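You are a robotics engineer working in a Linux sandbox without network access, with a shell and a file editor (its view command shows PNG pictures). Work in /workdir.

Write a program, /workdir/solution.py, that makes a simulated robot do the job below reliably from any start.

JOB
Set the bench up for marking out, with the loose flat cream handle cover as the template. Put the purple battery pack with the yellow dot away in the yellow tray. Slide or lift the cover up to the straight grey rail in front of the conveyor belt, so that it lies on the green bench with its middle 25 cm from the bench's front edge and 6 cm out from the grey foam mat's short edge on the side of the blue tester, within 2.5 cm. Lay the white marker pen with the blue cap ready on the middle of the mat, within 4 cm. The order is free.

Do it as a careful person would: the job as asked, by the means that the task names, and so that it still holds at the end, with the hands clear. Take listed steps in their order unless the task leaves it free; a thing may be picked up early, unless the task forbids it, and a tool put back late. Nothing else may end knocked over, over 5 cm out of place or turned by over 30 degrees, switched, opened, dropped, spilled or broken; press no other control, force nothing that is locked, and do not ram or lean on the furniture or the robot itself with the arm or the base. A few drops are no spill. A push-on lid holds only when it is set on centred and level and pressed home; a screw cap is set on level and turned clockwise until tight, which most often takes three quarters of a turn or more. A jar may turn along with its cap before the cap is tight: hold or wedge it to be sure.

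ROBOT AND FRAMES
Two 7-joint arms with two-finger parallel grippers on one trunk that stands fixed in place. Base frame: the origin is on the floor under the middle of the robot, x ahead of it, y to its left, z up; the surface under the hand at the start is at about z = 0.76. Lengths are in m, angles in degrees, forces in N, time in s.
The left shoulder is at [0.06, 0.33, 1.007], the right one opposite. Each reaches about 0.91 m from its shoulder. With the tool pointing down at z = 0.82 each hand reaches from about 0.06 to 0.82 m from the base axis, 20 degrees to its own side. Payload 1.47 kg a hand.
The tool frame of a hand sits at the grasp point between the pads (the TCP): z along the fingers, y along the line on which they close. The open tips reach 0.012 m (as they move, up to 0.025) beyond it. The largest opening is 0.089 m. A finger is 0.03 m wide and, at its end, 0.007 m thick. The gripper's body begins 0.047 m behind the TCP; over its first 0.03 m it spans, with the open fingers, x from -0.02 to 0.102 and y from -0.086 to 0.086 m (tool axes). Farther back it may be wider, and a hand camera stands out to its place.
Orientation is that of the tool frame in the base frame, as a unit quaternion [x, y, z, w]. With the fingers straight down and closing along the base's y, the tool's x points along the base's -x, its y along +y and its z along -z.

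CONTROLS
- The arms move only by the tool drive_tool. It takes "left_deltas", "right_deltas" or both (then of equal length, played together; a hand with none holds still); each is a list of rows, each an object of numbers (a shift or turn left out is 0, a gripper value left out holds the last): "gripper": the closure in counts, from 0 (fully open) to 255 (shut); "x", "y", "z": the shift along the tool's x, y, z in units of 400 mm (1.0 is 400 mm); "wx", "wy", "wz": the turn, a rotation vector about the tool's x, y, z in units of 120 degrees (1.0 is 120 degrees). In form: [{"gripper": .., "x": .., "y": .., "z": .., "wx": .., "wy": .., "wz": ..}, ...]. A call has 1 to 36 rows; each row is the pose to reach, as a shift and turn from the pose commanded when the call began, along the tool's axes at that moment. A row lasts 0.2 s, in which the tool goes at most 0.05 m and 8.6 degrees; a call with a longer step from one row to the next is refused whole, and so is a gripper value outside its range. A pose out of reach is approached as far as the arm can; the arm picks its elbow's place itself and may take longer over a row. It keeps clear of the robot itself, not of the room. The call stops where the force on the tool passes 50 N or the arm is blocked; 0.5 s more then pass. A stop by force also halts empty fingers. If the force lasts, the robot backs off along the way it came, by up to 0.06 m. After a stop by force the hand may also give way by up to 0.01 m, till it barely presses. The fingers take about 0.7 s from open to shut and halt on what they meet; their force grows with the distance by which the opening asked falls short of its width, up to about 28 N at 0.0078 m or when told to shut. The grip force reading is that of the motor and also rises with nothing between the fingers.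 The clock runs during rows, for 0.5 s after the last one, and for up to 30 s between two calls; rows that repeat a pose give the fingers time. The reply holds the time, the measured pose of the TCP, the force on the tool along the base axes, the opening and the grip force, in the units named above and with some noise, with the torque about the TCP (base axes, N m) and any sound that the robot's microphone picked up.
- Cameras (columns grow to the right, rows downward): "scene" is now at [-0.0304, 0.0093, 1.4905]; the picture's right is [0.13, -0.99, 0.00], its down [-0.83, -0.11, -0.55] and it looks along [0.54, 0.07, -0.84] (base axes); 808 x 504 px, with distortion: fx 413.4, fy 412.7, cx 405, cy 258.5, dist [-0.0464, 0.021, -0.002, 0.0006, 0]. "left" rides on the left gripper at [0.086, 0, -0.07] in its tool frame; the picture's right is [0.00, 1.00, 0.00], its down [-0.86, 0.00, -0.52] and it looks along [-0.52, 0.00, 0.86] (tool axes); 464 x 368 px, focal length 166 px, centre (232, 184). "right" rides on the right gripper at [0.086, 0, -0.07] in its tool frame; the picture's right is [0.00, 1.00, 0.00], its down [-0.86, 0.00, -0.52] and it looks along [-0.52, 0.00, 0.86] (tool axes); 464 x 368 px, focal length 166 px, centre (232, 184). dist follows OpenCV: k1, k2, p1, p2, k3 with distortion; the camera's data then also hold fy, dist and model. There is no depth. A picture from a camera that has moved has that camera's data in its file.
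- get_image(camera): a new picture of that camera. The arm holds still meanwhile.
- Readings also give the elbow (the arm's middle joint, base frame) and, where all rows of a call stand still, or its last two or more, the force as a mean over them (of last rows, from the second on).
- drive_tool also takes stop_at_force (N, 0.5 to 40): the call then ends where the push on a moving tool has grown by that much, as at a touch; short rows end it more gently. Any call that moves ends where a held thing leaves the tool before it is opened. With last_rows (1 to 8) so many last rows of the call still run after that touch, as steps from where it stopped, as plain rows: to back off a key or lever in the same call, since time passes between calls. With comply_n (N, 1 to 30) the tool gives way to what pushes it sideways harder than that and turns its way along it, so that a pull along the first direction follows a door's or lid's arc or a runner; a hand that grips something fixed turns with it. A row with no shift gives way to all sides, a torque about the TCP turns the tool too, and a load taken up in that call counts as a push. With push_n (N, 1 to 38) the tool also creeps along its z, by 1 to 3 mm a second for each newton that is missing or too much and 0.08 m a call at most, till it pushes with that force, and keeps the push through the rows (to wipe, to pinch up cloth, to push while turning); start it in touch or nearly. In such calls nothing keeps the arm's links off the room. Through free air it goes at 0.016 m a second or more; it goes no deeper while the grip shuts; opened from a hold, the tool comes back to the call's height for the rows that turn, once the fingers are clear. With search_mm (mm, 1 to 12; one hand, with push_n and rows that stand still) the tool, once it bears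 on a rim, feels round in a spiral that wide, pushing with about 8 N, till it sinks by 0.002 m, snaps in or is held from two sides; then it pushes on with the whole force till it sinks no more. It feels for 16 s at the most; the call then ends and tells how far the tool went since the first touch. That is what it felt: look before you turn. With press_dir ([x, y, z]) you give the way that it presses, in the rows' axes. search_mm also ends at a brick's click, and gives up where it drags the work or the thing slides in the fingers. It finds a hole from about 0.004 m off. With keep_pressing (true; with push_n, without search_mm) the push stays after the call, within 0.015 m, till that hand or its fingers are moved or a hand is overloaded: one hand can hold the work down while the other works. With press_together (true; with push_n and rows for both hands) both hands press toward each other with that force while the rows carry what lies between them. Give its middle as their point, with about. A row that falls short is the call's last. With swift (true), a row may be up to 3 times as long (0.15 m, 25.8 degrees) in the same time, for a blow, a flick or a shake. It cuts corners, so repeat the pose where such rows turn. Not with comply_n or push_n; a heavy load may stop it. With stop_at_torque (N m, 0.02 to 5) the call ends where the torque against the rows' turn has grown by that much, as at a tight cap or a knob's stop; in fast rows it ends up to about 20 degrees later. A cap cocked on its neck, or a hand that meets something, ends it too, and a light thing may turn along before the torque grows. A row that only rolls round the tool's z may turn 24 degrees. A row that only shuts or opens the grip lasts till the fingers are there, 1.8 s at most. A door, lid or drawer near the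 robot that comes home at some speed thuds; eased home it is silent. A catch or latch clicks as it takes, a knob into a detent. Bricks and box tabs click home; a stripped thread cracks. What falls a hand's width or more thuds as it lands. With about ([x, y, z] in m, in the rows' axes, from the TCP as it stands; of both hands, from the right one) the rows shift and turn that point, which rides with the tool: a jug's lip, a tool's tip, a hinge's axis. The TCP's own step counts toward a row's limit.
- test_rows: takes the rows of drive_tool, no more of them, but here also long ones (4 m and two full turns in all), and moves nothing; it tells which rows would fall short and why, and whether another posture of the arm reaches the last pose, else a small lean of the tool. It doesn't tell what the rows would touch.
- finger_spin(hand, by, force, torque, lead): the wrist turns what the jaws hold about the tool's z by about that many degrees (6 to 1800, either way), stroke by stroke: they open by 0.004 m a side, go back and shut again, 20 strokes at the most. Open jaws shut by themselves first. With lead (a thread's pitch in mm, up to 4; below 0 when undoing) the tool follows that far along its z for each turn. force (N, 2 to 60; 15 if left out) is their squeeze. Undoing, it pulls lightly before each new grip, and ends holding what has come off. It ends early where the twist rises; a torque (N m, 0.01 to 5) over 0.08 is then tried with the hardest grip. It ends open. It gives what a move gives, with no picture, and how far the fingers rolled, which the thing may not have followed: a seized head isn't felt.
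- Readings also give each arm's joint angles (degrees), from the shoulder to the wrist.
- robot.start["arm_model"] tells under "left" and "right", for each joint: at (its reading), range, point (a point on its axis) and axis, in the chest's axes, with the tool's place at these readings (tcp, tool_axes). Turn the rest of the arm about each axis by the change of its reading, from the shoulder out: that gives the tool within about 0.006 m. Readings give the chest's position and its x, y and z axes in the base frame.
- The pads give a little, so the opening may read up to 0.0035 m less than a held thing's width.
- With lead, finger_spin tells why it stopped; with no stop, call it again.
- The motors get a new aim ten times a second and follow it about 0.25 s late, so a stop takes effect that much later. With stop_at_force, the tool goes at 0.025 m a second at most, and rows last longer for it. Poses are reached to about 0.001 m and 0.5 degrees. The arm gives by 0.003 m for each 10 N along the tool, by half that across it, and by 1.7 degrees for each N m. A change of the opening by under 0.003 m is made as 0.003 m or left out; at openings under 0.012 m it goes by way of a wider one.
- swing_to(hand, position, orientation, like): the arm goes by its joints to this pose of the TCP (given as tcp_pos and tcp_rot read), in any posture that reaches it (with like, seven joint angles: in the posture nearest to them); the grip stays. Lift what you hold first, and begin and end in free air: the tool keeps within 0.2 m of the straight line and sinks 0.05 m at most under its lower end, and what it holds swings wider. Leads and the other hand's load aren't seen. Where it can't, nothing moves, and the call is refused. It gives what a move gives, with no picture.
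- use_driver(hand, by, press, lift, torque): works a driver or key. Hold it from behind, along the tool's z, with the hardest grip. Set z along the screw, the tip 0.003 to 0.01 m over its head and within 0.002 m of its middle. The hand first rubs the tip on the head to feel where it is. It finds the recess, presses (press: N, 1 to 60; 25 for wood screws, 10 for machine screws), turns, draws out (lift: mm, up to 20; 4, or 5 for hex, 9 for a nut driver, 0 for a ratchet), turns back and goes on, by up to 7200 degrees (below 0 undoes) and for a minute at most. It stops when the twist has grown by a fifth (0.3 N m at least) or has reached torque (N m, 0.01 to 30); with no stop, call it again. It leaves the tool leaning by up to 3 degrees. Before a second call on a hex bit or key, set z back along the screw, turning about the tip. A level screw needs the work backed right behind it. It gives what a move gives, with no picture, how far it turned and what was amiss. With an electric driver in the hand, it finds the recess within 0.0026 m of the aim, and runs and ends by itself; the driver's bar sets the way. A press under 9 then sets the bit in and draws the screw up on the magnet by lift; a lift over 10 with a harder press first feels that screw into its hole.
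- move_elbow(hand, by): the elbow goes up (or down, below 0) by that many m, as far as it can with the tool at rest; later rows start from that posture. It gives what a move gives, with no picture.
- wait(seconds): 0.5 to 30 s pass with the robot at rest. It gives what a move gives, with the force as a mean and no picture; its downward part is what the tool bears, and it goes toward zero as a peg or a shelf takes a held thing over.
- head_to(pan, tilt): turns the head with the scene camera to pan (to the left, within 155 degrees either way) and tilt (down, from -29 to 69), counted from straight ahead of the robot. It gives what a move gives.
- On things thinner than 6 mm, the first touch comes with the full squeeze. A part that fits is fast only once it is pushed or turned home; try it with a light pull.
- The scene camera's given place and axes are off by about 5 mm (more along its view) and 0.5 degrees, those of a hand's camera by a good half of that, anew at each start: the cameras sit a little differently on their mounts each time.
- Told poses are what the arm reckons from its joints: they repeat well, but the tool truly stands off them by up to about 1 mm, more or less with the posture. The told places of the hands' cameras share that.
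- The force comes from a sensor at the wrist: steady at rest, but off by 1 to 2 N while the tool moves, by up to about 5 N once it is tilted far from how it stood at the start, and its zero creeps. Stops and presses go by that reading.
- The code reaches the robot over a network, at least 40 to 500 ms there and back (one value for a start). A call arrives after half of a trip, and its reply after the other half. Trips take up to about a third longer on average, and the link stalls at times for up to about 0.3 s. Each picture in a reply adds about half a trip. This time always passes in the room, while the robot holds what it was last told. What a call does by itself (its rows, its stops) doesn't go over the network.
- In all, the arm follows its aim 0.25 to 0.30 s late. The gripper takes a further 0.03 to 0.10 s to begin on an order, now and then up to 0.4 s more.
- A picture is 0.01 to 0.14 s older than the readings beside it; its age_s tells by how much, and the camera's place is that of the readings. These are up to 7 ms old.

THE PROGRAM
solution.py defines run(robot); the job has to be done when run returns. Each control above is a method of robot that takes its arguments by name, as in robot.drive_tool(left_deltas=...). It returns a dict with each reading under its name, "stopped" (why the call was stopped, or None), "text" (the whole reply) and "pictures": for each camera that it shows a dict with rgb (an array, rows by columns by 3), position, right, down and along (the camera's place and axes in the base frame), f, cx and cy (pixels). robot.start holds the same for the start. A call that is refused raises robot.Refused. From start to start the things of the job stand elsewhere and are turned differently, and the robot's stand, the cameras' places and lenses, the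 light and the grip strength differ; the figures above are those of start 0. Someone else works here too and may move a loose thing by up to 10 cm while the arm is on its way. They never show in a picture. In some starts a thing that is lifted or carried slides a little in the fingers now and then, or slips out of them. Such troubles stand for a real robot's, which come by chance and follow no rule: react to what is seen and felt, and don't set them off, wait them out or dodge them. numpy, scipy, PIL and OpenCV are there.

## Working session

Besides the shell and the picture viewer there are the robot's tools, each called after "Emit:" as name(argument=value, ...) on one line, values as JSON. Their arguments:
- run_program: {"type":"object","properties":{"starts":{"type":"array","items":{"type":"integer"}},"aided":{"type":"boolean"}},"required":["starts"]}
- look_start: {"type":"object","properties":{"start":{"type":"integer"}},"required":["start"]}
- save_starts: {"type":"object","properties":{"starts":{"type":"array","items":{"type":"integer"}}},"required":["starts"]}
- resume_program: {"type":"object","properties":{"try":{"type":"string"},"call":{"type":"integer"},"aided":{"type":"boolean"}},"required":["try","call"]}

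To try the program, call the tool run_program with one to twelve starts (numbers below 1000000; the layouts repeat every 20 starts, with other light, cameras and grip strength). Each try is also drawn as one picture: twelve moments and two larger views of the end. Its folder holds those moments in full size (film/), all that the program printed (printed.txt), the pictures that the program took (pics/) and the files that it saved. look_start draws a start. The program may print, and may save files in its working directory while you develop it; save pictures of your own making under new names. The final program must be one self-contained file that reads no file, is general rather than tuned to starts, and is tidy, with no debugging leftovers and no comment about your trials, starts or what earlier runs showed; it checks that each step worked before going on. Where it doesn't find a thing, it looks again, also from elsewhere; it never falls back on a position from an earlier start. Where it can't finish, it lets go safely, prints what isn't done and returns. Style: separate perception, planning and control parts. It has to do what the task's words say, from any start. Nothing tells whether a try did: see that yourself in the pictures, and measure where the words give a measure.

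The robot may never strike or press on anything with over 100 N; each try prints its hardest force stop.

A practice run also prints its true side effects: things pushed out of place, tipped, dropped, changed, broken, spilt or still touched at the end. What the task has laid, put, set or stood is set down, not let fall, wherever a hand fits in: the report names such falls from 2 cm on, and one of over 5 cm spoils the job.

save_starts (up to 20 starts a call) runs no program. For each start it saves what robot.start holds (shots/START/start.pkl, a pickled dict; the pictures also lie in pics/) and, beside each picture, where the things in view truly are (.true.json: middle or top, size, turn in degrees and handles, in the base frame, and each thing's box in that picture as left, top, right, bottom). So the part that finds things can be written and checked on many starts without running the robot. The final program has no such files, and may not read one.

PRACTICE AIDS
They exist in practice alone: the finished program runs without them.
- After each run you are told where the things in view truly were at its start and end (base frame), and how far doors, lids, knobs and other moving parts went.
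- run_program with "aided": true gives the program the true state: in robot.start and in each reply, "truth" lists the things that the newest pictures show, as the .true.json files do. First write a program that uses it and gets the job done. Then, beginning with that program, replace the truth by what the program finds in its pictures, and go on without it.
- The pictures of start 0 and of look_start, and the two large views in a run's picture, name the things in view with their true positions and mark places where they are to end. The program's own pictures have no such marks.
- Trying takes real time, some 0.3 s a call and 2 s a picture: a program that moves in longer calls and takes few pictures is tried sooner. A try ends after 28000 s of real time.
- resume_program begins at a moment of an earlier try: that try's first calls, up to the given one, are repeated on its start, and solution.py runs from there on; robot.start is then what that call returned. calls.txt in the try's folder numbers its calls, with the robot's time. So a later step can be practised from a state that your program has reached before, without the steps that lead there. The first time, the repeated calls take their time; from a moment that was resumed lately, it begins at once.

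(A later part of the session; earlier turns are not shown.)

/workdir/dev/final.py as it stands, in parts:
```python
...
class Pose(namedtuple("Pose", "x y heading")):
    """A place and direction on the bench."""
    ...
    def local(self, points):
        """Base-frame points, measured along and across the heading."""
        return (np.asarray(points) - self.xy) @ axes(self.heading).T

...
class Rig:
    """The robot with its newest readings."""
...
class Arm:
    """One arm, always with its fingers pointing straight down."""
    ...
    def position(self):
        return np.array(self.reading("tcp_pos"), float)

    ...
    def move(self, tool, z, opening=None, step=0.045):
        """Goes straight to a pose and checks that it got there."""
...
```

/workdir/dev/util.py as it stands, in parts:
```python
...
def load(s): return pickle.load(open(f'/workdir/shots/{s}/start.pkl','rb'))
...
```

```bash
cd /workdir/dev; cat part2.py part3.py
```

```text
# ----------------------------------------------------------------------------------------
# Planning: where things go, and which hand takes them there in which grasp
# ----------------------------------------------------------------------------------------

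MAX_REACH = 0.705
HIGH_REACH = 0.66
MAX_WRIST = 155.0
CAMERA_REACH = 0.11
WRIST_RADIUS = 0.045

Move = namedtuple("Move", "hand shift flip margin target")


def azimuth(hand, place):
    return float(np.degrees(np.arctan2(place[1] - SHOULDER[hand][1], place[0] - SHOULDER[hand][0])))


def tool_pose(move, pose):
    """The tool's place and yaw for a thing at this pose, with the wrist nearest to mid-range."""
    tool = pose.moved(along=move.shift, turn=move.flip)
    middle = azimuth(move.hand, tool)
    return tool._replace(heading=middle + wrap(tool.heading - middle))


def gate(bench, hand, tool):
    """The nearest pose, well inside the bench, where the hand can rise and turn beside the carton."""
    depth, out = bench.measure(tool)
    place = bench.place(max(depth, 0.06), max(out, -MAT.length / 2 - 0.02)).xy
    arm = place - SHOULDER[hand][:2]
    return Pose(*(SHOULDER[hand][:2] + arm * min(1.0, HIGH_REACH / np.hypot(*arm))), tool.heading)


def effort(bench, hand, tool):
    """How hard a tool pose is for the arm; infinite out of reach or under the carton's flap."""
    reach = distance(tool, SHOULDER[hand])
    wrist = max(abs(tool.heading - azimuth(hand, place)) for place in (tool, gate(bench, hand, tool)))
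    to_flap = MAT.length + min(bench.measure(tool)[1] - WRIST_RADIUS,
                               bench.measure(tool.moved(CAMERA_REACH))[1] - 0.03)
    if reach > MAX_REACH or wrist > MAX_WRIST or to_flap < 0:
        return np.inf
    return (reach / MAX_REACH) ** 8 + (wrist / MAX_WRIST) ** 4 + np.exp(-to_flap / 0.02)


def fingers(thing, margin):
    """Points under both fingertips when they stand a margin off a thing's sides."""
    inner = thing.width / 2 + margin
    return np.vstack([grid(-FINGER_WIDTH / 2, FINGER_WIDTH / 2, s * inner,
                           s * (inner + FINGER_THICKNESS), 0.005) for s in (-1, 1)])


def landing(thing):
    """Points that must be free to set a thing down: under it, the fingers and a pack's lead."""
    lead = grid(0.0, thing.length / 2 + (LEAD_LENGTH if thing is PACK else 0.0), 0.0, 0.0, 0.006)
    return np.vstack([footprint(thing), fingers(thing, 0.005), lead])


def room(points, obstacles):
    """The free distance from some points to the nearest of the (thing, pose) obstacles."""
    return min((gap(points, thing, pose) for thing, pose in obstacles), default=1.0)


def cover_goal(bench):
    """Lengthwise along the rail and just short of it."""
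    depth = min(COVER_FROM_FRONT, bench.rail - bench.front - COVER.width / 2 - 0.004)
    return bench.place(depth, COVER_FROM_MAT, 90)


def pack_goal(tray, stored):
    """The spot in the tray, lead pointing inward, that is farthest from the packs stored there."""
    spots = [tray.moved(turn=turn).moved(-0.048, across)
             for across in (0.0, -0.011, 0.011) for turn in (0, 180)]
    others = [(PACK, pose) for pose in stored]
    return max(spots, key=lambda spot: min(room(spot.point(landing(PACK)), others), 0.02))


def in_tray(pack, tray):
    inside = np.abs(tray.local(pack.point(footprint(PACK, -0.004))))
    return bool((inside < [TRAY.length / 2 - 0.005, TRAY.width / 2 - 0.005]).all())


def plan_move(bench, thing, start, targets, obstacles):
    """The easiest way for one hand to take a thing to one of the targets, or None."""
    best, least = None, np.inf
    shifts = [shift for shift in np.arange(-3, 4) * 0.012 if abs(shift) < thing.length / 2 - 0.02]
    for shift, margin in product(shifts, (0.009, 0.005)):
        free = room(start.moved(shift).point(fingers(thing, margin)), obstacles)
        if free < 0.001:
            continue
        awkward = 60 * abs(shift) + 250 * (0.009 - margin) + 300 * max(0.008 - free, 0.0)
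        for hand, flip in product(SIDE, (0, 180)):
            move = Move(hand, shift, flip, margin, start)
            grasp = tool_pose(move, start)
            so_far = awkward + effort(bench, hand, grasp)
            for target in targets if so_far < least else ():
                release = tool_pose(move, target)
                cost = (so_far + effort(bench, hand, release)
                        + abs(release.heading - grasp.heading) / 360)
                if cost < least:
                    best, least = move._replace(target=target), cost
    return best


def plan(bench, thing, start, goals, obstacles):
    """The next move: straight to a goal, or else to a free spot on the mat for a new grasp."""
    move = plan_move(bench, thing, start, goals, obstacles)
    if move is not None:
        return move
    spots = [bench.place(depth, out, turn) for depth, out in grid(0.08, 0.2, -0.25, -0.07, 0.03)
             for turn in range(0, 360, 45)]
    spots = [spot for spot in spots if room(spot.point(landing(thing)), obstacles) > 0.015]
    spots = [spot for spot in spots if easily_moved(bench, spot, goals)]
    return plan_move(bench, thing, start, spots, obstacles)


def easily_moved(bench, start, goals):
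    """Whether one hand can go from start to a goal with reach and wrist travel to spare."""
    for hand, flip in product(SIDE, (0, 180)):
        move = Move(hand, 0.0, flip, 0.0, start)
        if (effort(bench, hand, tool_pose(move, start)) < 0.7
                and any(np.isfinite(effort(bench, hand, tool_pose(move, goal))) for goal in goals)):
            return True
    return False


# ----------------------------------------------------------------------------------------
# Control: the arms and the cameras
# ----------------------------------------------------------------------------------------

HOVER_Z = 0.845
LOOK_Z = 1.0
PARK_Z = 1.12
TOUCH_FORCE = 3.0
MAX_ROWS = 36
SHUT = 0.0


class Setback(Exception):
    """A step did not go as it should."""


def pointing_down(yaw):
    c, s = np.cos(np.radians(yaw)), np.sin(np.radians(yaw))
    return Rotation.from_matrix([[c, s, 0], [s, -c, 0], [0, 0, -1]])


class Rig:
    """The robot with its newest readings."""

    def __init__(self, robot):
        self.robot = robot
        self.readings = robot.start

    def act(self, control, **arguments):
        """Runs a control and tells why it was stopped, if it was."""
        try:
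            self.readings = getattr(self.robot, control)(**arguments)
        except self.robot.Refused as refusal:
            raise Setback(f"{control} was refused: {refusal}") from refusal
        return self.readings.get("stopped")

    def shoot(self, camera):
        return self.robot.get_image(camera=camera)["pictures"][camera]


class Arm:
    """One arm, always with its fingers pointing straight down."""

    def __init__(self, rig, hand):
        self.rig, self.hand = rig, hand
        self.parked = False

    def reading(self, name):
        return self.rig.readings[f"{self.hand}_{name}"]

    @property
    def position(self):
        return np.array(self.reading("tcp_pos"), float)

    @property
    def rotation(self):
        return Rotation.from_quat(self.reading("tcp_rot"))

    @property
    def opening(self):
        return float(self.reading("width"))

    @property
    def tips_z(self):
        return self.position[2] - tip_reach(self.opening)

    @property
    def tool(self):
        """Place and yaw; the yaw is counted through the turns that the wrist has made."""
        x, y, _ = self.rotation.apply([1, 0, 0])
        rough = azimuth(self.hand, self.position) + SIDE[self.hand] * self.reading("joint angles")[6]
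        return Pose(*self.position[:2], rough + wrap(np.degrees(np.arctan2(y, x)) - rough))

    def picture(self):
        return Picture(self.rig.shoot(self.hand), (self.position, self.rotation, self.opening))

    def drive(self, rows, opening, **guard):
        if opening is not None:
            counts = int(np.clip(round(255 * (1 - opening / FULL_OPENING)), 0, 255))
            rows = [dict(row, gripper=counts) for row in rows]
        return self.rig.act("drive_tool", **{f"{self.hand}_deltas": rows[:MAX_ROWS]}, **guard)

    def rows_to(self, tool, z, step):
        """Rows along the straight line to a pose."""
        back, yaw = self.rotation.inv(), self.tool.heading
        way = np.array([tool.x, tool.y, z]) - self.position
        count = int(max(1, np.ceil(np.linalg.norm(way) / step), np.ceil(abs(tool.heading - yaw) / 8)))
        rows = []
        for share in np.arange(1, count + 1) / count:
            shift = back.apply(way * share) / 0.4
            turn = (back * pointing_down(yaw + (tool.heading - yaw) * share)).as_rotvec(degrees=True)
            rows.append(dict(zip(("x", "y", "z", "wx", "wy", "wz"), map(float, (*shift, *turn / 120)))))
        return rows

    def is_at(self, tool, z, tolerance):
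        return (np.linalg.norm(self.position - [tool.x, tool.y, z]) < tolerance
                and abs(tool.heading - self.tool.heading) < 1.5)

    def move(self, tool, z, opening=None, step=0.045):
        """Goes straight to a pose and checks that it got there."""
        if opening is None and self.is_at(tool, z, 0.001):
            return
        for _ in range(4):
            stopped = self.drive(self.rows_to(tool, z, step), opening)
            if stopped:
                raise Setback(f"the {self.hand} arm was stopped: {stopped}")
            if self.is_at(tool, z, 0.003):
                return
        raise Setback(f"the {self.hand} hand fell short of its aim")

    def grip(self, opening):
        self.drive([{}], opening)

    def feel_down(self, tool):
        """Lowers the hand gently till it touches; gives the height of the fingertips then."""
        rows = self.rows_to(tool, BENCH_Z - 0.008 + tip_reach(self.opening), 0.0025)
        if not self.drive(rows, None, stop_at_force=TOUCH_FORCE):
            raise Setback("nothing was felt under the hand")
        return self.tips_z

    def unfold(self):
        """From wherever the arm starts to its parking place, with the wrist in mid-range."""
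        self.move(self.tool, max(self.position[2], PARK_Z - 0.02), FULL_OPENING)
        place = self.parking
        stopped = self.rig.act(
            "swing_to", hand=self.hand, position=[place.x, place.y, PARK_Z],
            orientation=pointing_down(place.heading).as_quat().tolist(),
            like=[-SIDE[self.hand] * azimuth(self.hand, place), 0, 0, 105, 0, 75, 0])
        if stopped:
            raise Setback(f"the {self.hand} arm was stopped: {stopped}")
        self.parked = True

    @property
    def parking(self):
        return Pose(0.42, 0.5 * SIDE[self.hand], 0.0)

    def rise(self, bench):
        if self.position[2] < LOOK_Z - 0.01:
            way_up = gate(bench, self.hand, self.tool)
            self.move(way_up, max(self.position[2], HOVER_Z))
            self.move(way_up, LOOK_Z)

    def park(self, bench):
        if not self.parked:
            self.rise(bench)
            self.move(self.parking, PARK_Z)
            self.parked = True

    def look_from(self, bench, tool):
        """A picture from high over the bench."""
        self.parked = False
        self.rise(bench)
        self.move(tool, LOOK_Z)
        return self.picture()

    def glide(self, bench, tool, z, step):
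        """Moves level at a low height; longer ways and larger turns go by the gates."""
        if distance(tool, self.tool) > 0.06 or abs(tool.heading - self.tool.heading) > 20:
            self.move(gate(bench, self.hand, self.tool), z, step=step)
            self.move(gate(bench, self.hand, tool), z, step=step)
        self.move(tool, z, step=step)

    def hover(self, bench, tool):
        """Brings the open hand just over the things on the bench."""
        self.parked = False
        if self.position[2] > HOVER_Z + 0.02:
            way_down = gate(bench, self.hand, tool)
            self.move(way_down, LOOK_Z)
            self.move(way_down, HOVER_Z)
        self.glide(bench, tool, HOVER_Z, 0.04)

    def withdraw(self):
        """Straight up from the bench, and only then wide open."""
        self.move(self.tool, max(self.position[2], HOVER_Z), step=0.015)
        self.grip(FULL_OPENING)


class Carrier:
    """Carries out one planned move of one thing."""

    def __init__(self, arm, bench, thing, move):
        self.arm, self.bench, self.thing, self.move = arm, bench, thing, move
        self.origin = None

    @property
    def holding(self):
        return self.origin is not None and self.arm.opening > self.thing.height / 2

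    @property
    def carry_z(self):
        """Just high enough to clear the things on the mat, or the tray's rim with a hanging lead."""
        return MAT_Z + (0.046 if self.thing is PACK else 0.032) + tip_reach(self.thing.width)

    def pick(self, pose):
        arm, tool = self.arm, tool_pose(self.move, pose)
        opening = self.thing.width + 2 * self.move.margin
        arm.move(tool, HOVER_Z, opening)
        arm.move(tool, BENCH_Z + 0.035 + tip_reach(opening), step=0.012)
        surface = arm.feel_down(tool)
        if surface > MAT_Z + 0.005:
            raise Setback("a finger landed on something")
        arm.move(tool, surface + 0.0015 + tip_reach(self.thing.width))
        arm.grip(SHUT)
        if not self.held_as_planned(tool.local(pose.xy)[0], surface):
            arm.grip(max(opening, arm.opening + 0.006))
            raise Setback("the fingers did not close on it as planned")
        self.origin = pose
        arm.move(tool, self.carry_z, step=0.01)
        self.check_hold()

    def held_as_planned(self, planned_shift, surface):
        if abs(self.arm.opening - self.thing.width) > 0.005:
            return False
        shift = held_shift(self.arm.picture(), self.thing, self.arm.tool, surface)
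        return shift is not None and abs(shift - planned_shift) < 0.015

    def check_hold(self):
        if not self.holding:
            raise Setback("it left the fingers")

    def carry(self, pose):
        self.arm.glide(self.bench, tool_pose(self.move, pose), self.carry_z, 0.025)
        self.check_hold()

    def place(self, pose):
        if self.arm.feel_down(tool_pose(self.move, pose)) > MAT_Z + 0.014:
            raise Setback("it came to rest on something else")
        self.release()

    def release(self):
        self.origin = None
        self.arm.grip(self.arm.opening + 0.01)
        self.arm.withdraw()

    def recover(self):
        """Sets a thing that is still held back where it came from, and clears the hand."""
        if self.holding:
            with suppress(Setback):
                self.arm.move(self.arm.tool, self.carry_z, step=0.01)
                self.carry(self.origin)
        if self.holding:
            with suppress(Setback):
                self.arm.feel_down(self.arm.tool)
            self.release()
        else:
            self.arm.withdraw()
```

```bash
cd /workdir/dev; cat part4.py trailer.py build.sh
```

```text
# ----------------------------------------------------------------------------------------
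# The job: look, plan, move and check, thing by thing
# ----------------------------------------------------------------------------------------

HEAD_VIEWS = ((4, 52), (14, 48), (-8, 56))
ROUNDS = 3
ATTEMPTS = 8
AIM = {COVER: 0.012, PEN: 0.018}
ALLOWED = {COVER: 0.025, PEN: 0.04}


class Job:
    def __init__(self, robot):
        self.rig = Rig(robot)
        self.arms = {hand: Arm(self.rig, hand) for hand in SIDE}
        self.bench = None
        self.scene_correction = np.zeros(2)
        self.places = dict.fromkeys((PACK, COVER, PEN, TRAY))
        self.stored = []
        self.dot_seen = False

    def do(self):
        for arm in self.arms.values():
            arm.unfold()
        self.measure_bench()
        self.measure_tray()
        self.take_stock()
        for _ in range(ROUNDS):
            for thing in (PACK, COVER, PEN):
                self.bring(thing)
            self.take_stock()
            if not self.undone(AIM):
                return

    def undone(self, tolerances):
        return [thing for thing in (PACK, COVER, PEN) if not self.in_place(thing, tolerances)]

    def in_place(self, thing, tolerances):
        pose = self.places[thing]
        if pose is None:
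            return False
        if thing is PACK:
            return self.places[TRAY] is not None and in_tray(pose, self.places[TRAY])
        goal = self.goals(thing)[0]
        return (distance(pose, goal) <= tolerances[thing]
                and abs(wrap(pose.heading - goal.heading, 180)) <= 8)

    def goals(self, thing):
        if thing is PACK:
            return [pack_goal(self.places[TRAY], self.stored)]
        if thing is COVER:
            return [cover_goal(self.bench).moved(turn=turn) for turn in (0, 180)]
        return [self.bench.mat._replace(heading=self.places[PEN].heading + turn)
                for turn in (0, -45, 45, -90, 90)]

    def use(self, hand):
        """The arm that is to work next, with the other one out of its way."""
        for arm in self.arms.values():
            if arm.hand != hand:
                arm.park(self.bench)
        return self.arms[hand]

    def overview(self):
        self.park()
        return Picture(self.rig.shoot("scene"), correction=self.scene_correction)

    def park(self):
        for arm in self.arms.values():
            arm.park(self.bench)

    def look_both_ways(self, place):
        """Two pictures with the hand turned opposite ways, so that the camera's errors cancel."""
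        arm = self.use(min(SIDE, key=lambda hand: distance(place, SHOULDER[hand])))
        spot = gate(self.bench, arm.hand, place)
        yaws = sorted((self.bench.mat.heading + turn for turn in (90, -90)),
                      key=lambda yaw: abs(yaw - arm.tool.heading))
        return [arm.look_from(self.bench, spot._replace(heading=yaw)) for yaw in yaws]

    def views(self):
        """Pictures of the work place from one viewpoint after another."""
        yield self.overview()
        for out in (-0.2, 0.05, 0.25):
            yield from self.look_both_ways(self.bench.place(0.13, out))

    def measure_bench(self):
        """Finds the mat from the head, then measures the edges that count from close by."""
        for pan, tilt in HEAD_VIEWS:
            self.rig.act("head_to", pan=pan, tilt=tilt)
            scene = self.overview()
            mat = find_mat(scene)
            if mat is not None:
                break
        else:
            raise Setback("the foam mat is not to be seen")
        side = tester_side(scene, mat)
        rough = find_edges(scene, mat, side)
        self.bench = Bench(mat, side, -MAT.width / 2, MAT.width / 2 + 0.02, MAT.length / 2)
        close = np.empty((0, 3))
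        for depth, out in ((0.15, 0.04), (0.09, 0.0), (0.2, 0.08)):
            pictures = self.look_both_ways(self.bench.place(depth, out))
            close = np.ma.masked_invalid([*close, *(find_edges(p, mat, side) for p in pictures)])
            if close.count(axis=0).all():
                break
        else:
            raise Setback("the edges of the bench, the rail and the mat are not all to be seen")
        front, rail, edge = np.ma.median(close, axis=0)
        along, across = np.clip(np.nan_to_num([rail - rough[1], edge - rough[2]]), -0.02, 0.02)
        centred = mat.moved(along, side * across)
        self.scene_correction = centred.xy - mat.xy
        self.bench = Bench(centred, side, front - along, rail - along, edge - across)

    def measure_tray(self):
        """Finds the tray and the packs that are stored in it, and measures them from above."""
        self.places[TRAY] = None
        for picture in self.views():
            rough = find(picture, TRAY, self.bench.area(0.0, 0.5))
            if rough is None:
                continue
            pictures = self.look_both_ways(rough)
            poses = [find(close, TRAY, around(rough, 0.04)) for close in pictures]
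            if any(poses):
                tray = self.places[TRAY] = mean_pose([pose for pose in poses if pose])
                views = [[pose for dot, pose in find_packs(close, around(tray, 0.1))
                          if dot < DOT_LEAST and in_tray(pose, tray)] for close in pictures]
                self.stored = max(views, key=len)
                return

    def spot(self, picture, thing, near=None):
        """Where a picture shows a thing, on the work place or near a given pose."""
        area = self.bench.area(0.03 - MAT.length, 0.45 if thing is PACK else 0.2)
        if near is not None:
            area = overlap(area, around(near, 0.15))
        if thing is PEN:
            return find(picture, PEN, area)
        if thing is COVER:
            return find_cover(picture, area, self.bench)
        for dot, pose in find_packs(picture, area):
            if not any(coincide(PACK, pose, other) for other in self.stored):
                self.dot_seen = dot >= DOT_LEAST or (self.dot_seen and near is not None)
                return pose
        return None

    def search(self, thing):
        for picture in self.views():
            self.places[thing] = self.spot(picture, thing)
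            if self.places[thing] is not None:
                return

    def take_stock(self):
        """Looks over the whole bench and notes what is not where it was last measured."""
        scene = self.overview()
        tray = find(scene, TRAY, self.bench.area(0.0, 0.5))
        if tray and self.places[TRAY] and distance(tray, self.places[TRAY]) > 0.025:
            self.measure_tray()
        for thing in (PACK, COVER, PEN):
            known, seen = self.places[thing], self.spot(scene, thing)
            if known is None or seen is None or distance(known, seen) > 0.018:
                self.places[thing] = seen

    def bring(self, thing):
        """Moves a thing to its goal, starting afresh from a new look after every setback."""
        for _ in range(ATTEMPTS):
            if thing is PACK and self.places[TRAY] is None:
                self.measure_tray()
            if self.places[thing] is None:
                self.search(thing)
            start = self.places[thing]
            if start is None or (thing is PACK and self.places[TRAY] is None):
                return
            if self.in_place(thing, AIM):
                return
            obstacles = [(other, pose) for other, pose in self.places.items()
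                         if pose is not None and other is not thing]
            loose = [(other, pose) for other, pose in obstacles if other is not TRAY]
            goals = [goal for goal in self.goals(thing) if room(goal.point(landing(thing)), loose) > 0]
            move = plan(self.bench, thing, start, goals, obstacles)
            if move is None:
                return
            self.attempt(thing, move)

    def attempt(self, thing, move):
        """One go at a move: a close look first, and another at what came of it."""
        arm, expected = self.use(move.hand), self.places[thing]
        carrier = Carrier(arm, self.bench, thing, move)
        try:
            arm.hover(self.bench, tool_pose(move, expected))
            seen = self.places[thing] = self.spot(arm.picture(), thing, expected)
            if seen is None:
                return
            turn = wrap(seen.heading - expected.heading, 180 if thing is COVER else 360)
            if distance(seen, expected) > 0.025 or abs(turn) > 18:
                return
            if thing is PACK and not self.dot_seen:
                raise Setback("no yellow dot is to be seen on it")
            carrier.pick(seen._replace(heading=expected.heading + turn))
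            carrier.carry(move.target)
            if thing is PACK and in_tray(move.target, self.places[TRAY]):
                self.check_tray(arm)
            carrier.place(move.target)
        except Setback as setback:
            print(f"{thing.name}: {setback}")
            carrier.recover()
        self.places[thing] = self.spot(arm.picture(), thing, arm.tool)

    def check_tray(self, arm):
        if not tray_lies_at(arm.picture(), self.places[TRAY]):
            self.places[TRAY] = None
            raise Setback("the tray is not where it was")


def run(robot):
    job = Job(robot)
    try:
        job.do()
    except Setback as setback:
        print(f"Stopped early: {setback}")
        with suppress(Setback):
            job.park()
    undone = job.undone(ALLOWED)
    for thing in undone:
        print(f"Not done: the {thing.name} is not in its place.")
    if not undone:
        print("Done: the pack is in the tray, the cover at the rail and the pen on the mat.")


import pickle as _pk, os as _os
_run = run
def _r(v):
    return None if v is None else tuple(round(float(x), 3) for x in v)
def run(robot):
    n = [0]
    def wrapm(cls, name, fmt):
        f = getattr(cls, name)
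        def g(self, *a, **k):
            out = f(self, *a, **k)
            t = fmt(self, a, k, out)
            if t: print('  .', t)
            return out
        setattr(cls, name, g)
    T = {}
    def upd(r):
        tr = r.get('truth') or []
        for t in tr if isinstance(tr, list) else tr.get('things', []):
            T[t['name'] + ('' if 'centre' in t else ' top')] = t
        return [t['name'] for t in tr] if isinstance(tr, list) else []
    upd(robot.start)
    now = []
    def shoot(self, camera):
        r = self.robot.get_image(camera=camera)
        now[:] = upd(r)
        return r['pictures'][camera]
    Rig.shoot = shoot
    def shot(self, a, k, out):
        n[0] += 1
        _pk.dump(dict(pic=out, T=dict(T), now=list(now), state={k: v for k, v in self.readings.items() if k not in ('pictures', 'arm_model')}, cam=a[0]), open(f'q{n[0]:02d}_{a[0]}.pkl', 'wb'))
        return f'pic {n[0]} {a[0]} ' + ' '.join(f"{k[:3]}{_r(T[k]['centre'])}{T[k]['yaw']}" for k in ('yellow dotted pack', 'handle cover', 'marker pen') if k in now)
    wrapm(Rig, 'shoot', shot)
    def act(self, a, k, out):
        r = self.readings
        h = 'left' if 'left_deltas' in k or k.get('hand') == 'left' else 'right'
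        snd = [l for l in r['text'].splitlines() if 'sound' in l or 'heard' in l]
        return f"{a[0][:5]} {h[0]} t{r['time_s']} {r[h+'_tcp_pos']} w{r[h+'_width']} F{r[h+'_contact_force']} j7 {r[h+'_joint angles'][6]} el {r[h+'_elbow'][2]} {out or ''} {snd or ''}"
    wrapm(Rig, 'act', act)
    wrapm(Job, 'spot', lambda s, a, k, o: f'SPOT {a[1].name} {_r(o)}')
    wrapm(Job, 'measure_bench', lambda s, a, k, o: f'BENCH {_r(s.bench.mat)} {_r(s.bench[1:])} corr {_r(s.scene_correction)} goal {_r(cover_goal(s.bench))}')
    wrapm(Job, 'measure_tray', lambda s, a, k, o: f'TRAY {_r(s.places.get(TRAY))} {[_r(p) for p in s.stored]}')
    g = globals()
    for name in ('plan', 'held_shift', 'tray_lies_at', 'candidates', 'find_edges'):
        def mkw(f, name):
            def w(*a, **k):
                o = f(*a, **k)
                if name == 'candidates': print('  . CAND', a[1].name, [(round(r, 2), _r(p)) for r, p in o[:3]])
                elif name == 'plan': print('  . PLAN', a[1].name, o and (o[:4], _r(o.target)))
                else: print('  .', name, o)
                return o
            return w
        g[name] = mkw(g[name], name)
    _run(robot)
    print(' ' * 3000)
#!/bin/bash
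cd /workdir/dev
cat part0.py part1.py part2.py part3.py part4.py > final.py
if [ "$1" = final ]; then cp final.py ../solution.py; else cat final.py trailer.py > ../solution.py; fi
python3 -m pyflakes final.py 2>/dev/null; python3 -c "import final"; awk 'length>104{print FILENAME": "FNR" long "length}' final.py; wc -l final.py
```

```bash
cd /workdir; grep -n -B8 -A12 "arm was stopped" runs/008_start56/printed.txt | cut -c1-260; echo; cat dev/ends.py; cat dev/qk.py; cat dev/rep.py; ls runs/008_start41 runs/008_start41/film
```

```text
70-  . drive r t82.8 [0.505, 0.077, 0.8152] w0.062 F[0.1, 0.3, -0.3] j7 17.7 el 1.1761  
71-  . drive r t86.4 [0.5048, 0.0773, 0.7856] w0.062 F[0.0, -0.1, -0.1] j7 17.2 el 1.166 stopped in row 15 (right hand): the force on the tool changed by as much as was asked; the commanded pose now lies on the row's line, as far along as the tool got 
72-  . drive r t87.4 [0.5049, 0.0773, 0.7898] w0.062 F[-0.2, -0.1, -0.2] j7 16.8 el 1.168  
73-  . drive r t89.1 [0.5052, 0.0772, 0.7902] w0.0436 F[-0.3, 0.2, -0.1] j7 16.8 el 1.168  
74-  . pic 13 right 
75-  . held_shift 0.004499999999999997
76-  . drive r t91.0 [0.5045, 0.077, 0.8206] w0.0436 F[0.0, -0.1, -0.6] j7 18.5 el 1.179  
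77-  . drive r t92.5 [0.5375, 0.0297, 0.8193] w0.0 F[-0.2, 0.4, -0.2] j7 -15.3 el 1.19 stopped in row 5 (right hand): the held thing left the tool; the commanded pose is now the measured one 
78:handle cover: the right arm was stopped: stopped in row 5 (right hand): the held thing left the tool; the commanded pose is now the measured one
79-  . drive r t93.7 [0.5369, 0.03, 0.845] w0.0 F[-0.2, 0.4, -0.7] j7 -14.4 el 1.1999  
80-  . drive r t95.3 [0.5371, 0.0298, 0.8452] w0.0888 F[-0.1, 0.2, -0.7] j7 -14.4 el 1.2  
81-  . pic 14 right 
82-  . CAND handle cover [(0.6, (0.514, 0.063, 7.85))]
83-  . SPOT handle cover (0.514, 0.063, 7.85)
84-  . PLAN handle cover (('right', np.float64(0.0), 0, 0.009), (0.602, -0.066, 90.461))
85-  . drive r t97.5 [0.5146, 0.0624, 0.8447] w0.0888 F[-0.4, 0.0, -0.7] j7 10.1 el 1.191  
86-  . pic 15 right 
87-  . CAND handle cover [(0.63, (0.514, 0.062, 8.151))]
88-  . SPOT handle cover (0.514, 0.062, 8.151)
89-  . drive r t99.9 [0.5144, 0.0628, 0.8448] w0.0616 F[-0.2, 0.4, -0.3] j7 9.9 el 1.1901  
90-  . drive r t101.2 [0.5145, 0.0619, 0.8164] w0.0616 F[-0.1, 0.6, -0.4] j7 8.8 el 1.1831  

import sys,glob,pickle,cv2,numpy as np
sys.path.insert(0,'/workdir/dev')
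from util import ortho,tile,save
ims=[]
for d in sorted(glob.glob('/workdir/runs/'+sys.argv[1]+'*'),key=lambda d:int(d.split('start')[-1])):
    q=pickle.load(open(sorted(glob.glob(d+'/q*scene.pkl'))[-1],'rb'))
    im=ortho(q['pic'],0.28,0.74,-0.45,0.5,0.77,0.0016); cv2.putText(im,d.split('start')[-1],(5,280),0,0.7,(255,255,255),2); ims.append(im)
save('o.png',tile(ims,3))
import sys,glob,pickle,cv2,numpy as np
ims=[]
for a in sys.argv[1:]:
    run,ns=a.split(':')
    for n in ns.split(','):
        f=glob.glob(f'/workdir/runs/{run}/q{int(n):02d}_*.pkl')[0]; d=pickle.load(open(f,'rb'))
        im=np.ascontiguousarray(d['pic']['rgb'][...,::-1])
        if d['cam']=='scene': im=np.ascontiguousarray(im[60:428,150:614])
        cv2.putText(im,run+' '+n,(5,360),0,0.6,(0,0,255),2); ims.append(im)
k=min(len(ims),3)
while len(ims)%k: ims.append(ims[0]*0)
cv2.imwrite('/workdir/dev/o.png',np.vstack([np.hstack(ims[i:i+k]) for i in range(0,len(ims),k)]))
import sys,glob,re,pickle,numpy as np
for d in sorted(glob.glob('/workdir/runs/'+sys.argv[1]+'*'),key=lambda d:int(d.split('start')[-1])):
    L=open(d+'/printed.txt').read().splitlines()
    plans=[re.search(r"PLAN \w+ (?:\w+ )?(\w+) (.{0,4})",l) for l in L if 'PLAN' in l]
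    F=[float(m.group(1)) for l in L for m in [re.search(r'F\[.*?, .*?, (.*?)\]',l)] if m]
    el=[float(m.group(1)) for l in L for m in [re.search(r' el (\S+)',l)] if m]
    j7=[abs(float(m.group(1))) for l in L[3:] for m in [re.search(r' j7 (\S+)',l)] if m]
    print(d.split('/')[-1],' '.join(p.group(1)+':'+p.group(2)[3:] for p in plans),'| Fz',max(F,default=0),'el',min(el,default=0),'j7',max(j7,default=0),'|',[l[:60] for l in L if l[:1].strip()], [l[-70:] for l in L if "['" in l and 'drive' in l][:3])
runs/008_start41:
calls.txt
film
film.png
pics
printed.txt
q01_scene.pkl
q02_left.pkl
q03_left.pkl
q04_scene.pkl
q05_right.pkl
q06_right.pkl
q07_scene.pkl
q08_right.pkl
q09_right.pkl
q10_right.pkl
q11_right.pkl
q12_left.pkl
q13_left.pkl
q14_left.pkl
q15_left.pkl
q16_scene.pkl
q17_left.pkl
q18_left.pkl
q19_left.pkl
q20_scene.pkl
solution.py

runs/008_start41/film:
00_0s.png
01_12s.png
02_27s.png
03_42s.png
04_62s.png
05_73s.png
06_90s.png
07_103s.png
08_129s.png
09_142s.png
10_170s.png
11_171s.png
```

```bash
cd /workdir; for s in 41 42 56; do echo ---- $s; grep -n -E "TRAY|PLAN yellow|SPOT yellow|pic |tray_lies" runs/008_start$s/printed.txt | head -22 | cut -c1-200; done
```

```text
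---- 41
6:  . pic 1 scene 
10:  . pic 2 left 
12:  . pic 3 left 
17:  . pic 4 scene 
20:  . pic 5 right 
22:  . pic 6 right 
27:  . TRAY (0.481, -0.209, 36.057) [(0.458, -0.252, 209.91)]
29:  . pic 7 scene 
32:  . SPOT yellow dotted pack (0.364, 0.222, 253.394)
37:  . PLAN yellow dotted pack (('right', np.float64(0.0), 180, 0.009), (0.514, -0.172, 216.057))
42:  . pic 8 right 
44:  . SPOT yellow dotted pack (0.364, 0.217, 252.222)
50:  . pic 9 right 
56:  . pic 10 right 
57:  . tray_lies_at True
62:  . pic 11 right 
64:  . SPOT yellow dotted pack (0.511, -0.17, 216.781)
71:  . pic 12 left 
79:  . pic 13 left 
89:  . pic 14 left 
94:  . pic 15 left 
99:  . pic 16 scene 
---- 42
6:  . pic 1 scene 
11:  . pic 2 left 
13:  . pic 3 left 
18:  . pic 4 scene 
21:  . pic 5 right 
23:  . pic 6 right 
28:  . TRAY (0.547, -0.208, 28.57) [(0.517, -0.255, 202.019)]
30:  . pic 7 scene 
33:  . SPOT yellow dotted pack (0.458, 0.079, 262.577)
38:  . PLAN yellow dotted pack (('right', np.float64(0.0), 180, 0.009), (0.584, -0.176, 208.57))
42:  . pic 8 right 
44:  . SPOT yellow dotted pack (0.458, 0.084, 260.571)
50:  . pic 9 right 
56:  . pic 10 right 
57:  . tray_lies_at True
62:  . pic 11 right 
64:  . SPOT yellow dotted pack (0.583, -0.172, 209.285)
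71:  . pic 12 left 
79:  . pic 13 left 
89:  . pic 14 left 
96:  . pic 15 left 
104:  . pic 16 left 
---- 56
6:  . pic 1 scene 
10:  . pic 2 right 
12:  . pic 3 right 
17:  . pic 4 scene 
20:  . pic 5 right 
22:  . pic 6 right 
27:  . TRAY (0.469, -0.258, 69.551) [(0.471, -0.31, 241.758)]
29:  . pic 7 scene 
32:  . SPOT yellow dotted pack (0.355, 0.135, 115.74)
37:  . PLAN yellow dotted pack (('right', np.float64(0.0), 180, 0.009), (0.475, -0.209, 249.551))
42:  . pic 8 right 
44:  . SPOT yellow dotted pack (0.359, 0.137, 124.459)
50:  . pic 9 right 
55:  . pic 10 right 
56:  . tray_lies_at True
61:  . pic 11 right 
63:  . SPOT yellow dotted pack (0.476, -0.21, 250.585)
66:  . pic 12 right 
74:  . pic 13 right 
81:  . pic 14 right 
86:  . pic 15 right 
94:  . pic 16 right 
```

```bash
cd /workdir/dev; python3 qk.py 008_start41:9,10,11 008_start42:9,10,11 008_start56:9,10,11
```

```text
(no output)
```

View /workdir/dev/o.png

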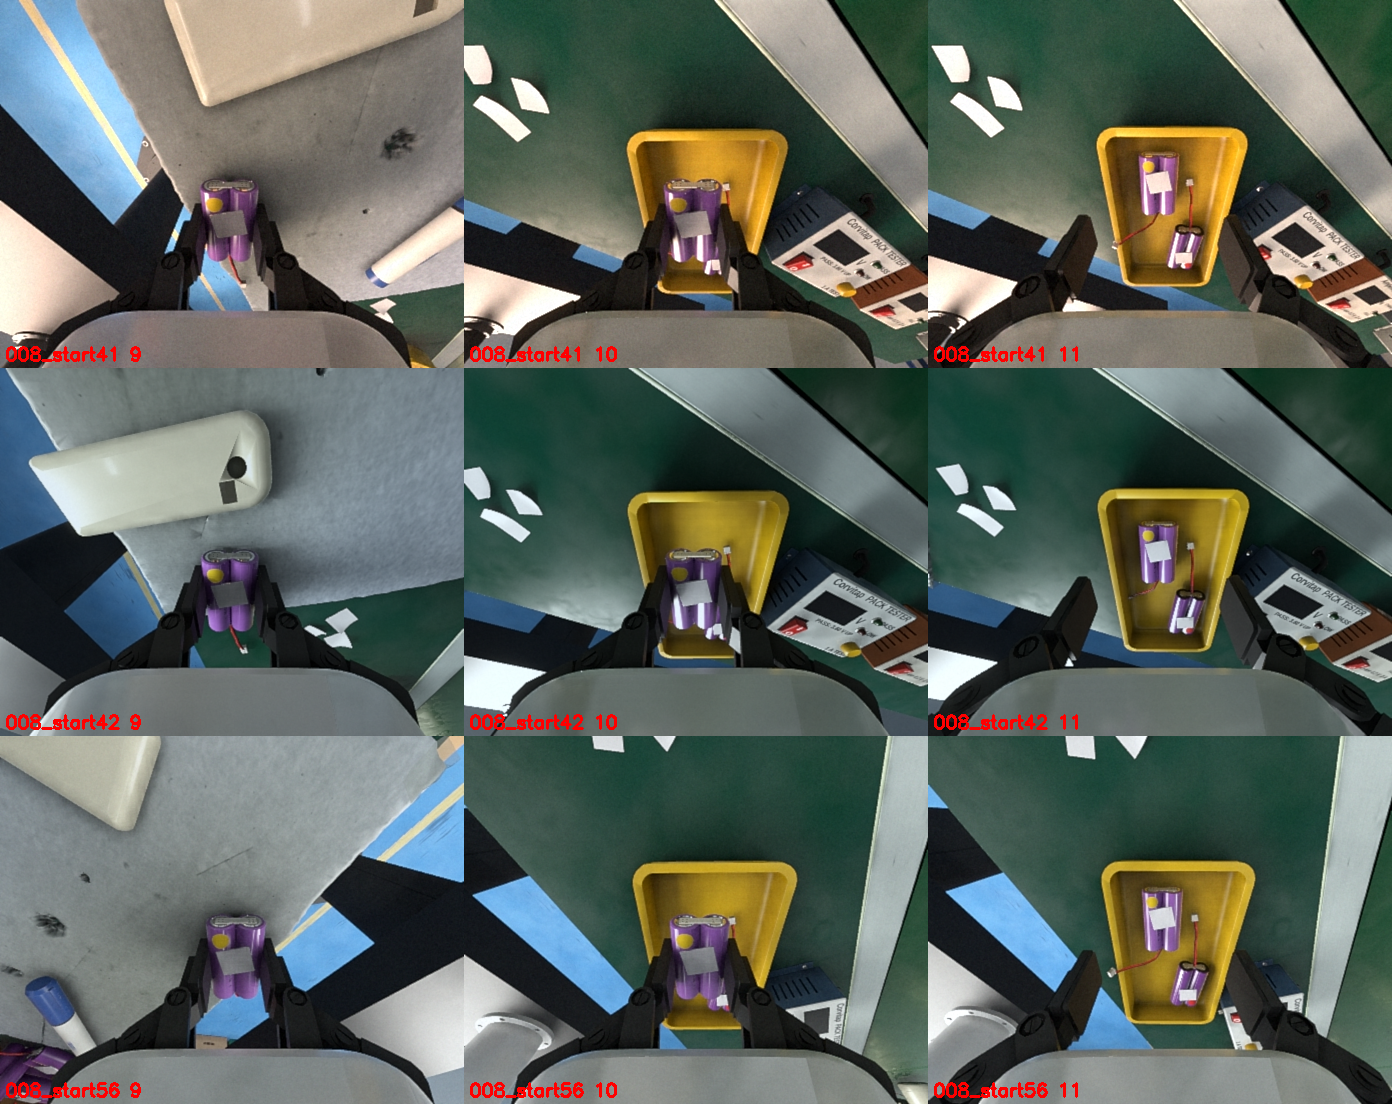

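```bash
cd /workdir; cat shots/16/pics/000_scene.true.json | python3 -c "
import json,sys
d=json.load(sys.stdin)
for t in (d if isinstance(d,list) else d['things']): print(t)" | cut -c1-260; cat runs/008_start56/calls.txt | sed -n 20,52p | cut -c1-160; sed -n 37,66p runs/008_start56/printed.txt | cut -c1-150
```

```text
{'name': 'yellow dotted pack', 'centre': [0.361, 0.138, 0.774], 'size': [0.036, 0.066, 0.018], 'yaw': 35.0, 'tilt': 0, 'foot_top_z': [0.765, 0.783], 'box': [325, 319, 372, 359]}
{'name': 'returns tray', 'top': [0.468, -0.258, 0.762], 'size': [0.194, 0.094], 'yaw': -111.0}
{'name': 'handle cover', 'centre': [0.508, 0.08, 0.771], 'size': [0.044, 0.117, 0.011], 'yaw': -90.0, 'tilt': 0, 'foot_top_z': [0.765, 0.776], 'box': [376, 265, 397, 303]}
{'name': 'rail right of the mat', 'top': [0.595, -0.035, 0.76], 'size': [0.15, 0.15], 'yaw': -90.0}
{'name': 'marker pen', 'centre': [0.444, 0.307, 0.774], 'size': [0.135, 0.02, 0.018], 'yaw': -64.0, 'tilt': 0, 'foot_top_z': [0.765, 0.783], 'box': [265, 287, 320, 311]}
{'name': 'foam mat', 'top': [0.47, 0.19, 0.765], 'size': [0.28, 0.22], 'yaw': -90.0}
{'name': 'right flap of the carton of battery packs', 'centre': [0.472, 0.464, 0.922], 'moves': 'turns', 'axis': [1.0, -0.02, 0.0], 'pivot': [0.473, 0.519, 0.912], 'now': 170.1, 'shut_open': [0.0, 170.0], 'box': [145, 197, 255, 329]}
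{'name': 'tester power switch', 'centre': [0.523, -0.343, 0.807], 'moves': 'turns', 'axis': [0.0, 1.0, 0.0], 'pivot': [0.524, -0.343, 0.805], 'now': -0.0, 'shut_open': [0.0, 24.0], 'box': [552, 272, 559, 281]}
{'name': 'plug of the red dotted pack', 'centre': [0.506, -0.22, 0.766], 'size': [0.006, 0.004, 0.007], 'yaw': -10.0, 'tilt': 90, 'foot_top_z': [0.764, 0.768]}
{'name': 'returns tray', 'centre': [0.468, -0.258, 0.775], 'size': [0.21, 0.11, 0.03], 'yaw': -111.0, 'tilt': 0, 'foot_top_z': [0.76, 0.79], 'box': [475, 267, 571, 335]}
{'name': 'red dotted pack', 'centre': [0.473, -0.31, 0.773], 'size': [0.036, 0.066, 0.018], 'yaw': -28.0, 'tilt': 0, 'foot_top_z': [0.764, 0.782], 'box': [505, 289, 558, 312]}
{'name': 'backing paper', 'centre': [0.504, -0.073, 0.761], 'corners': [[0.516, -0.077, 0.767], [0.509, -0.059, 0.76], [0.49, -0.068, 0.76], [0.499, -0.087, 0.76]], 'top_z': 0.767, 'own_corners': [[0.49, -0.068, 0.76], [0.499, -0.087, 0.76], [0.516, -0.077, 0.
{'name': 'test button', 'centre': [0.526, -0.425, 0.809], 'moves': 'slides', 'axis': [0.0, 0.0, -1.0], 'now': -0.0, 'shut_open': [0.0, 0.004], 'box': [584, 273, 593, 280]}
{'name': 'backing paper', 'centre': [0.504, -0.038, 0.761], 'corners': [[0.519, -0.041, 0.76], [0.506, -0.023, 0.76], [0.488, -0.036, 0.76], [0.502, -0.052, 0.767]], 'top_z': 0.767, 'own_corners': [[0.506, -0.023, 0.76], [0.488, -0.036, 0.76], [0.502, -0.052, 
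{'name': 'backing paper', 'centre': [0.473, -0.058, 0.761], 'corners': [[0.487, -0.048, 0.768], [0.472, -0.039, 0.763], [0.457, -0.069, 0.76], [0.473, -0.077, 0.76]], 'top_z': 0.768, 'own_corners': [[0.457, -0.069, 0.76], [0.473, -0.077, 0.76], [0.487, -0.048,
{'name': 'battery pack', 'centre': [0.492, 0.438, 0.793], 'size': [0.036, 0.066, 0.018], 'yaw': 170.0, 'tilt': 90, 'foot_top_z': [0.76, 0.826], 'box': [229, 262, 255, 288]}
20 46.6 s drive_tool
21 48.1 s drive_tool
22 49.5 s drive_tool
23 49.7 s get_image
24 51.1 s drive_tool
25 52.4 s drive_tool
26 56.0 s drive_tool
27 57.0 s drive_tool
28 58.1 s drive_tool
29 58.4 s get_image
30 60.2 s drive_tool
31 61.8 s drive_tool
32 65.8 s drive_tool
33 66.0 s get_image
34 70.9 s drive_tool
35 72.0 s drive_tool
36 73.6 s drive_tool
37 75.0 s drive_tool
38 75.2 s get_image
39 78.9 s drive_tool
40 79.1 s get_image
41 81.2 s drive_tool
42 82.8 s drive_tool
43 86.4 s drive_tool
44 87.4 s drive_tool
45 89.1 s drive_tool
46 89.3 s get_image
47 91.0 s drive_tool
48 92.5 s drive_tool
49 93.7 s drive_tool
50 95.3 s drive_tool
51 95.5 s get_image
52 97.5 s drive_tool
  . PLAN yellow dotted pack (('right', np.float64(0.0), 180, 0.009), (0.475, -0.209, 249.551))
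  . drive r t45.6 [0.4077, 0.1349, 0.9982] w0.0888 F[0.6, -0.4, 0.1] j7 96.1 el 1.2232  
  . drive r t46.6 [0.4097, 0.1356, 1.0004] w0.0888 F[-0.2, 0.1, -0.2] j7 95.6 el 1.224  
  . drive r t48.1 [0.412, 0.1361, 0.8444] w0.0888 F[0.1, -0.1, -0.3] j7 90.0 el 1.185  
  . drive r t49.5 [0.3542, 0.1351, 0.8454] w0.0888 F[-0.2, 0.5, 0.0] j7 93.4 el 1.2059  
  . pic 8 right 
  . CAND yellow dotted pack [(0.58, (0.359, 0.137, 124.459))]
  . SPOT yellow dotted pack (0.359, 0.137, 124.459)
  . drive r t51.1 [0.3593, 0.1375, 0.8452] w0.054 F[0.0, 0.3, -0.2] j7 85.7 el 1.205  
  . drive r t52.4 [0.3596, 0.1371, 0.8161] w0.054 F[0.2, 0.3, -0.7] j7 83.8 el 1.195  
  . drive r t56.0 [0.3594, 0.1375, 0.7873] w0.054 F[0.0, -0.1, 0.4] j7 82.8 el 1.185 stopped in row 14 (right hand): the force on the tool changed by 
  . drive r t57.0 [0.3594, 0.1373, 0.7906] w0.054 F[0.1, 0.0, -0.4] j7 82.9 el 1.1859  
  . drive r t58.1 [0.3596, 0.1374, 0.7909] w0.036 F[0.8, 0.0, 0.8] j7 82.9 el 1.1859  
  . pic 9 right 
  . held_shift 0.0
  . drive r t60.2 [0.359, 0.1373, 0.8354] w0.036 F[-0.4, 0.0, -1.4] j7 85.1 el 1.202  
  . drive r t61.8 [0.4109, 0.1377, 0.8353] w0.036 F[0.1, 0.4, -1.1] j7 81.5 el 1.1841  
  . drive r t65.8 [0.4746, -0.209, 0.8359] w0.036 F[0.0, 0.3, -1.0] j7 -62.6 el 1.2911  
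  . pic 10 right 
  . tray_lies_at True
  . drive r t70.9 [0.4748, -0.2085, 0.7899] w0.036 F[0.1, 0.4, 0.0] j7 -72.3 el 1.275 stopped in row 20 (right hand): the force on the tool changed by
  . drive r t72.0 [0.4747, -0.2084, 0.7901] w0.0464 F[-0.6, 0.1, 0.2] j7 -72.2 el 1.275  
  . drive r t73.6 [0.4754, -0.2086, 0.8446] w0.0464 F[-0.3, -0.2, -0.1] j7 -62.3 el 1.293  
  . drive r t75.0 [0.4755, -0.2085, 0.8445] w0.0888 F[-0.1, 0.1, -0.3] j7 -62.3 el 1.293  
  . pic 11 right 
  . CAND yellow dotted pack [(0.63, (0.476, -0.21, 70.585)), (0.59, (0.474, -0.314, 60.218))]
  . SPOT yellow dotted pack (0.476, -0.21, 250.585)
  . PLAN handle cover (('right', np.float64(0.0), 0, 0.009), (0.602, -0.066, 90.461))
  . drive r t78.9 [0.504, 0.0782, 0.8447] w0.0888 F[0.1, -0.1, -0.4] j7 18.7 el 1.188  
  . pic 12 right 
```

```bash
cd /workdir/dev; cat > exp1.py <<'EOF'

def run(robot):
    rig = Rig(robot)
    arm = Arm(rig, "right")
    def note(tag):
        out = {}
        for cam in ("scene", "right"):
            r = robot.get_image(camera=cam)
            tr = r.get("truth") or []
            for t in tr if isinstance(tr, list) else tr.get("things", []):
                if "yellow" in t["name"]:
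                    out[t["name"]] = t
        tool = arm.tool
        print(tag, np.round(arm.position, 3), round(tool.heading), [(k, t.get("centre"), np.round(tool.local(t["centre"][:2]), 3).tolist(), t.get("foot_top_z")) for k, t in out.items()])
    z = arm.position[2]
    note("lifted")
    a = Pose(0.411, 0.1377, arm.tool.heading)
    arm.move(a, z, step=0.025)
    note("gate")
    b = Pose(0.475, -0.209, 69.55 if abs(a.heading - 69.55) < 180 else 69.55 - 360)
    print(a, b)
    for s in (0.3, 0.5, 0.7, 0.8, 0.9, 1.0):
        arm.move(Pose(*(np.array(a) * (1 - s) + np.array(b) * s)), z, step=0.025)
        note(f"s{s}")
    for dz in (0.01, 0.02, 0.04):
        arm.move(b, z + dz, step=0.025)
        note(f"up{dz}")
    robot.wait(seconds=3)
    note("waited")
EOF
cat final.py exp1.py > ../solution.py
```

```text
(no output)
```

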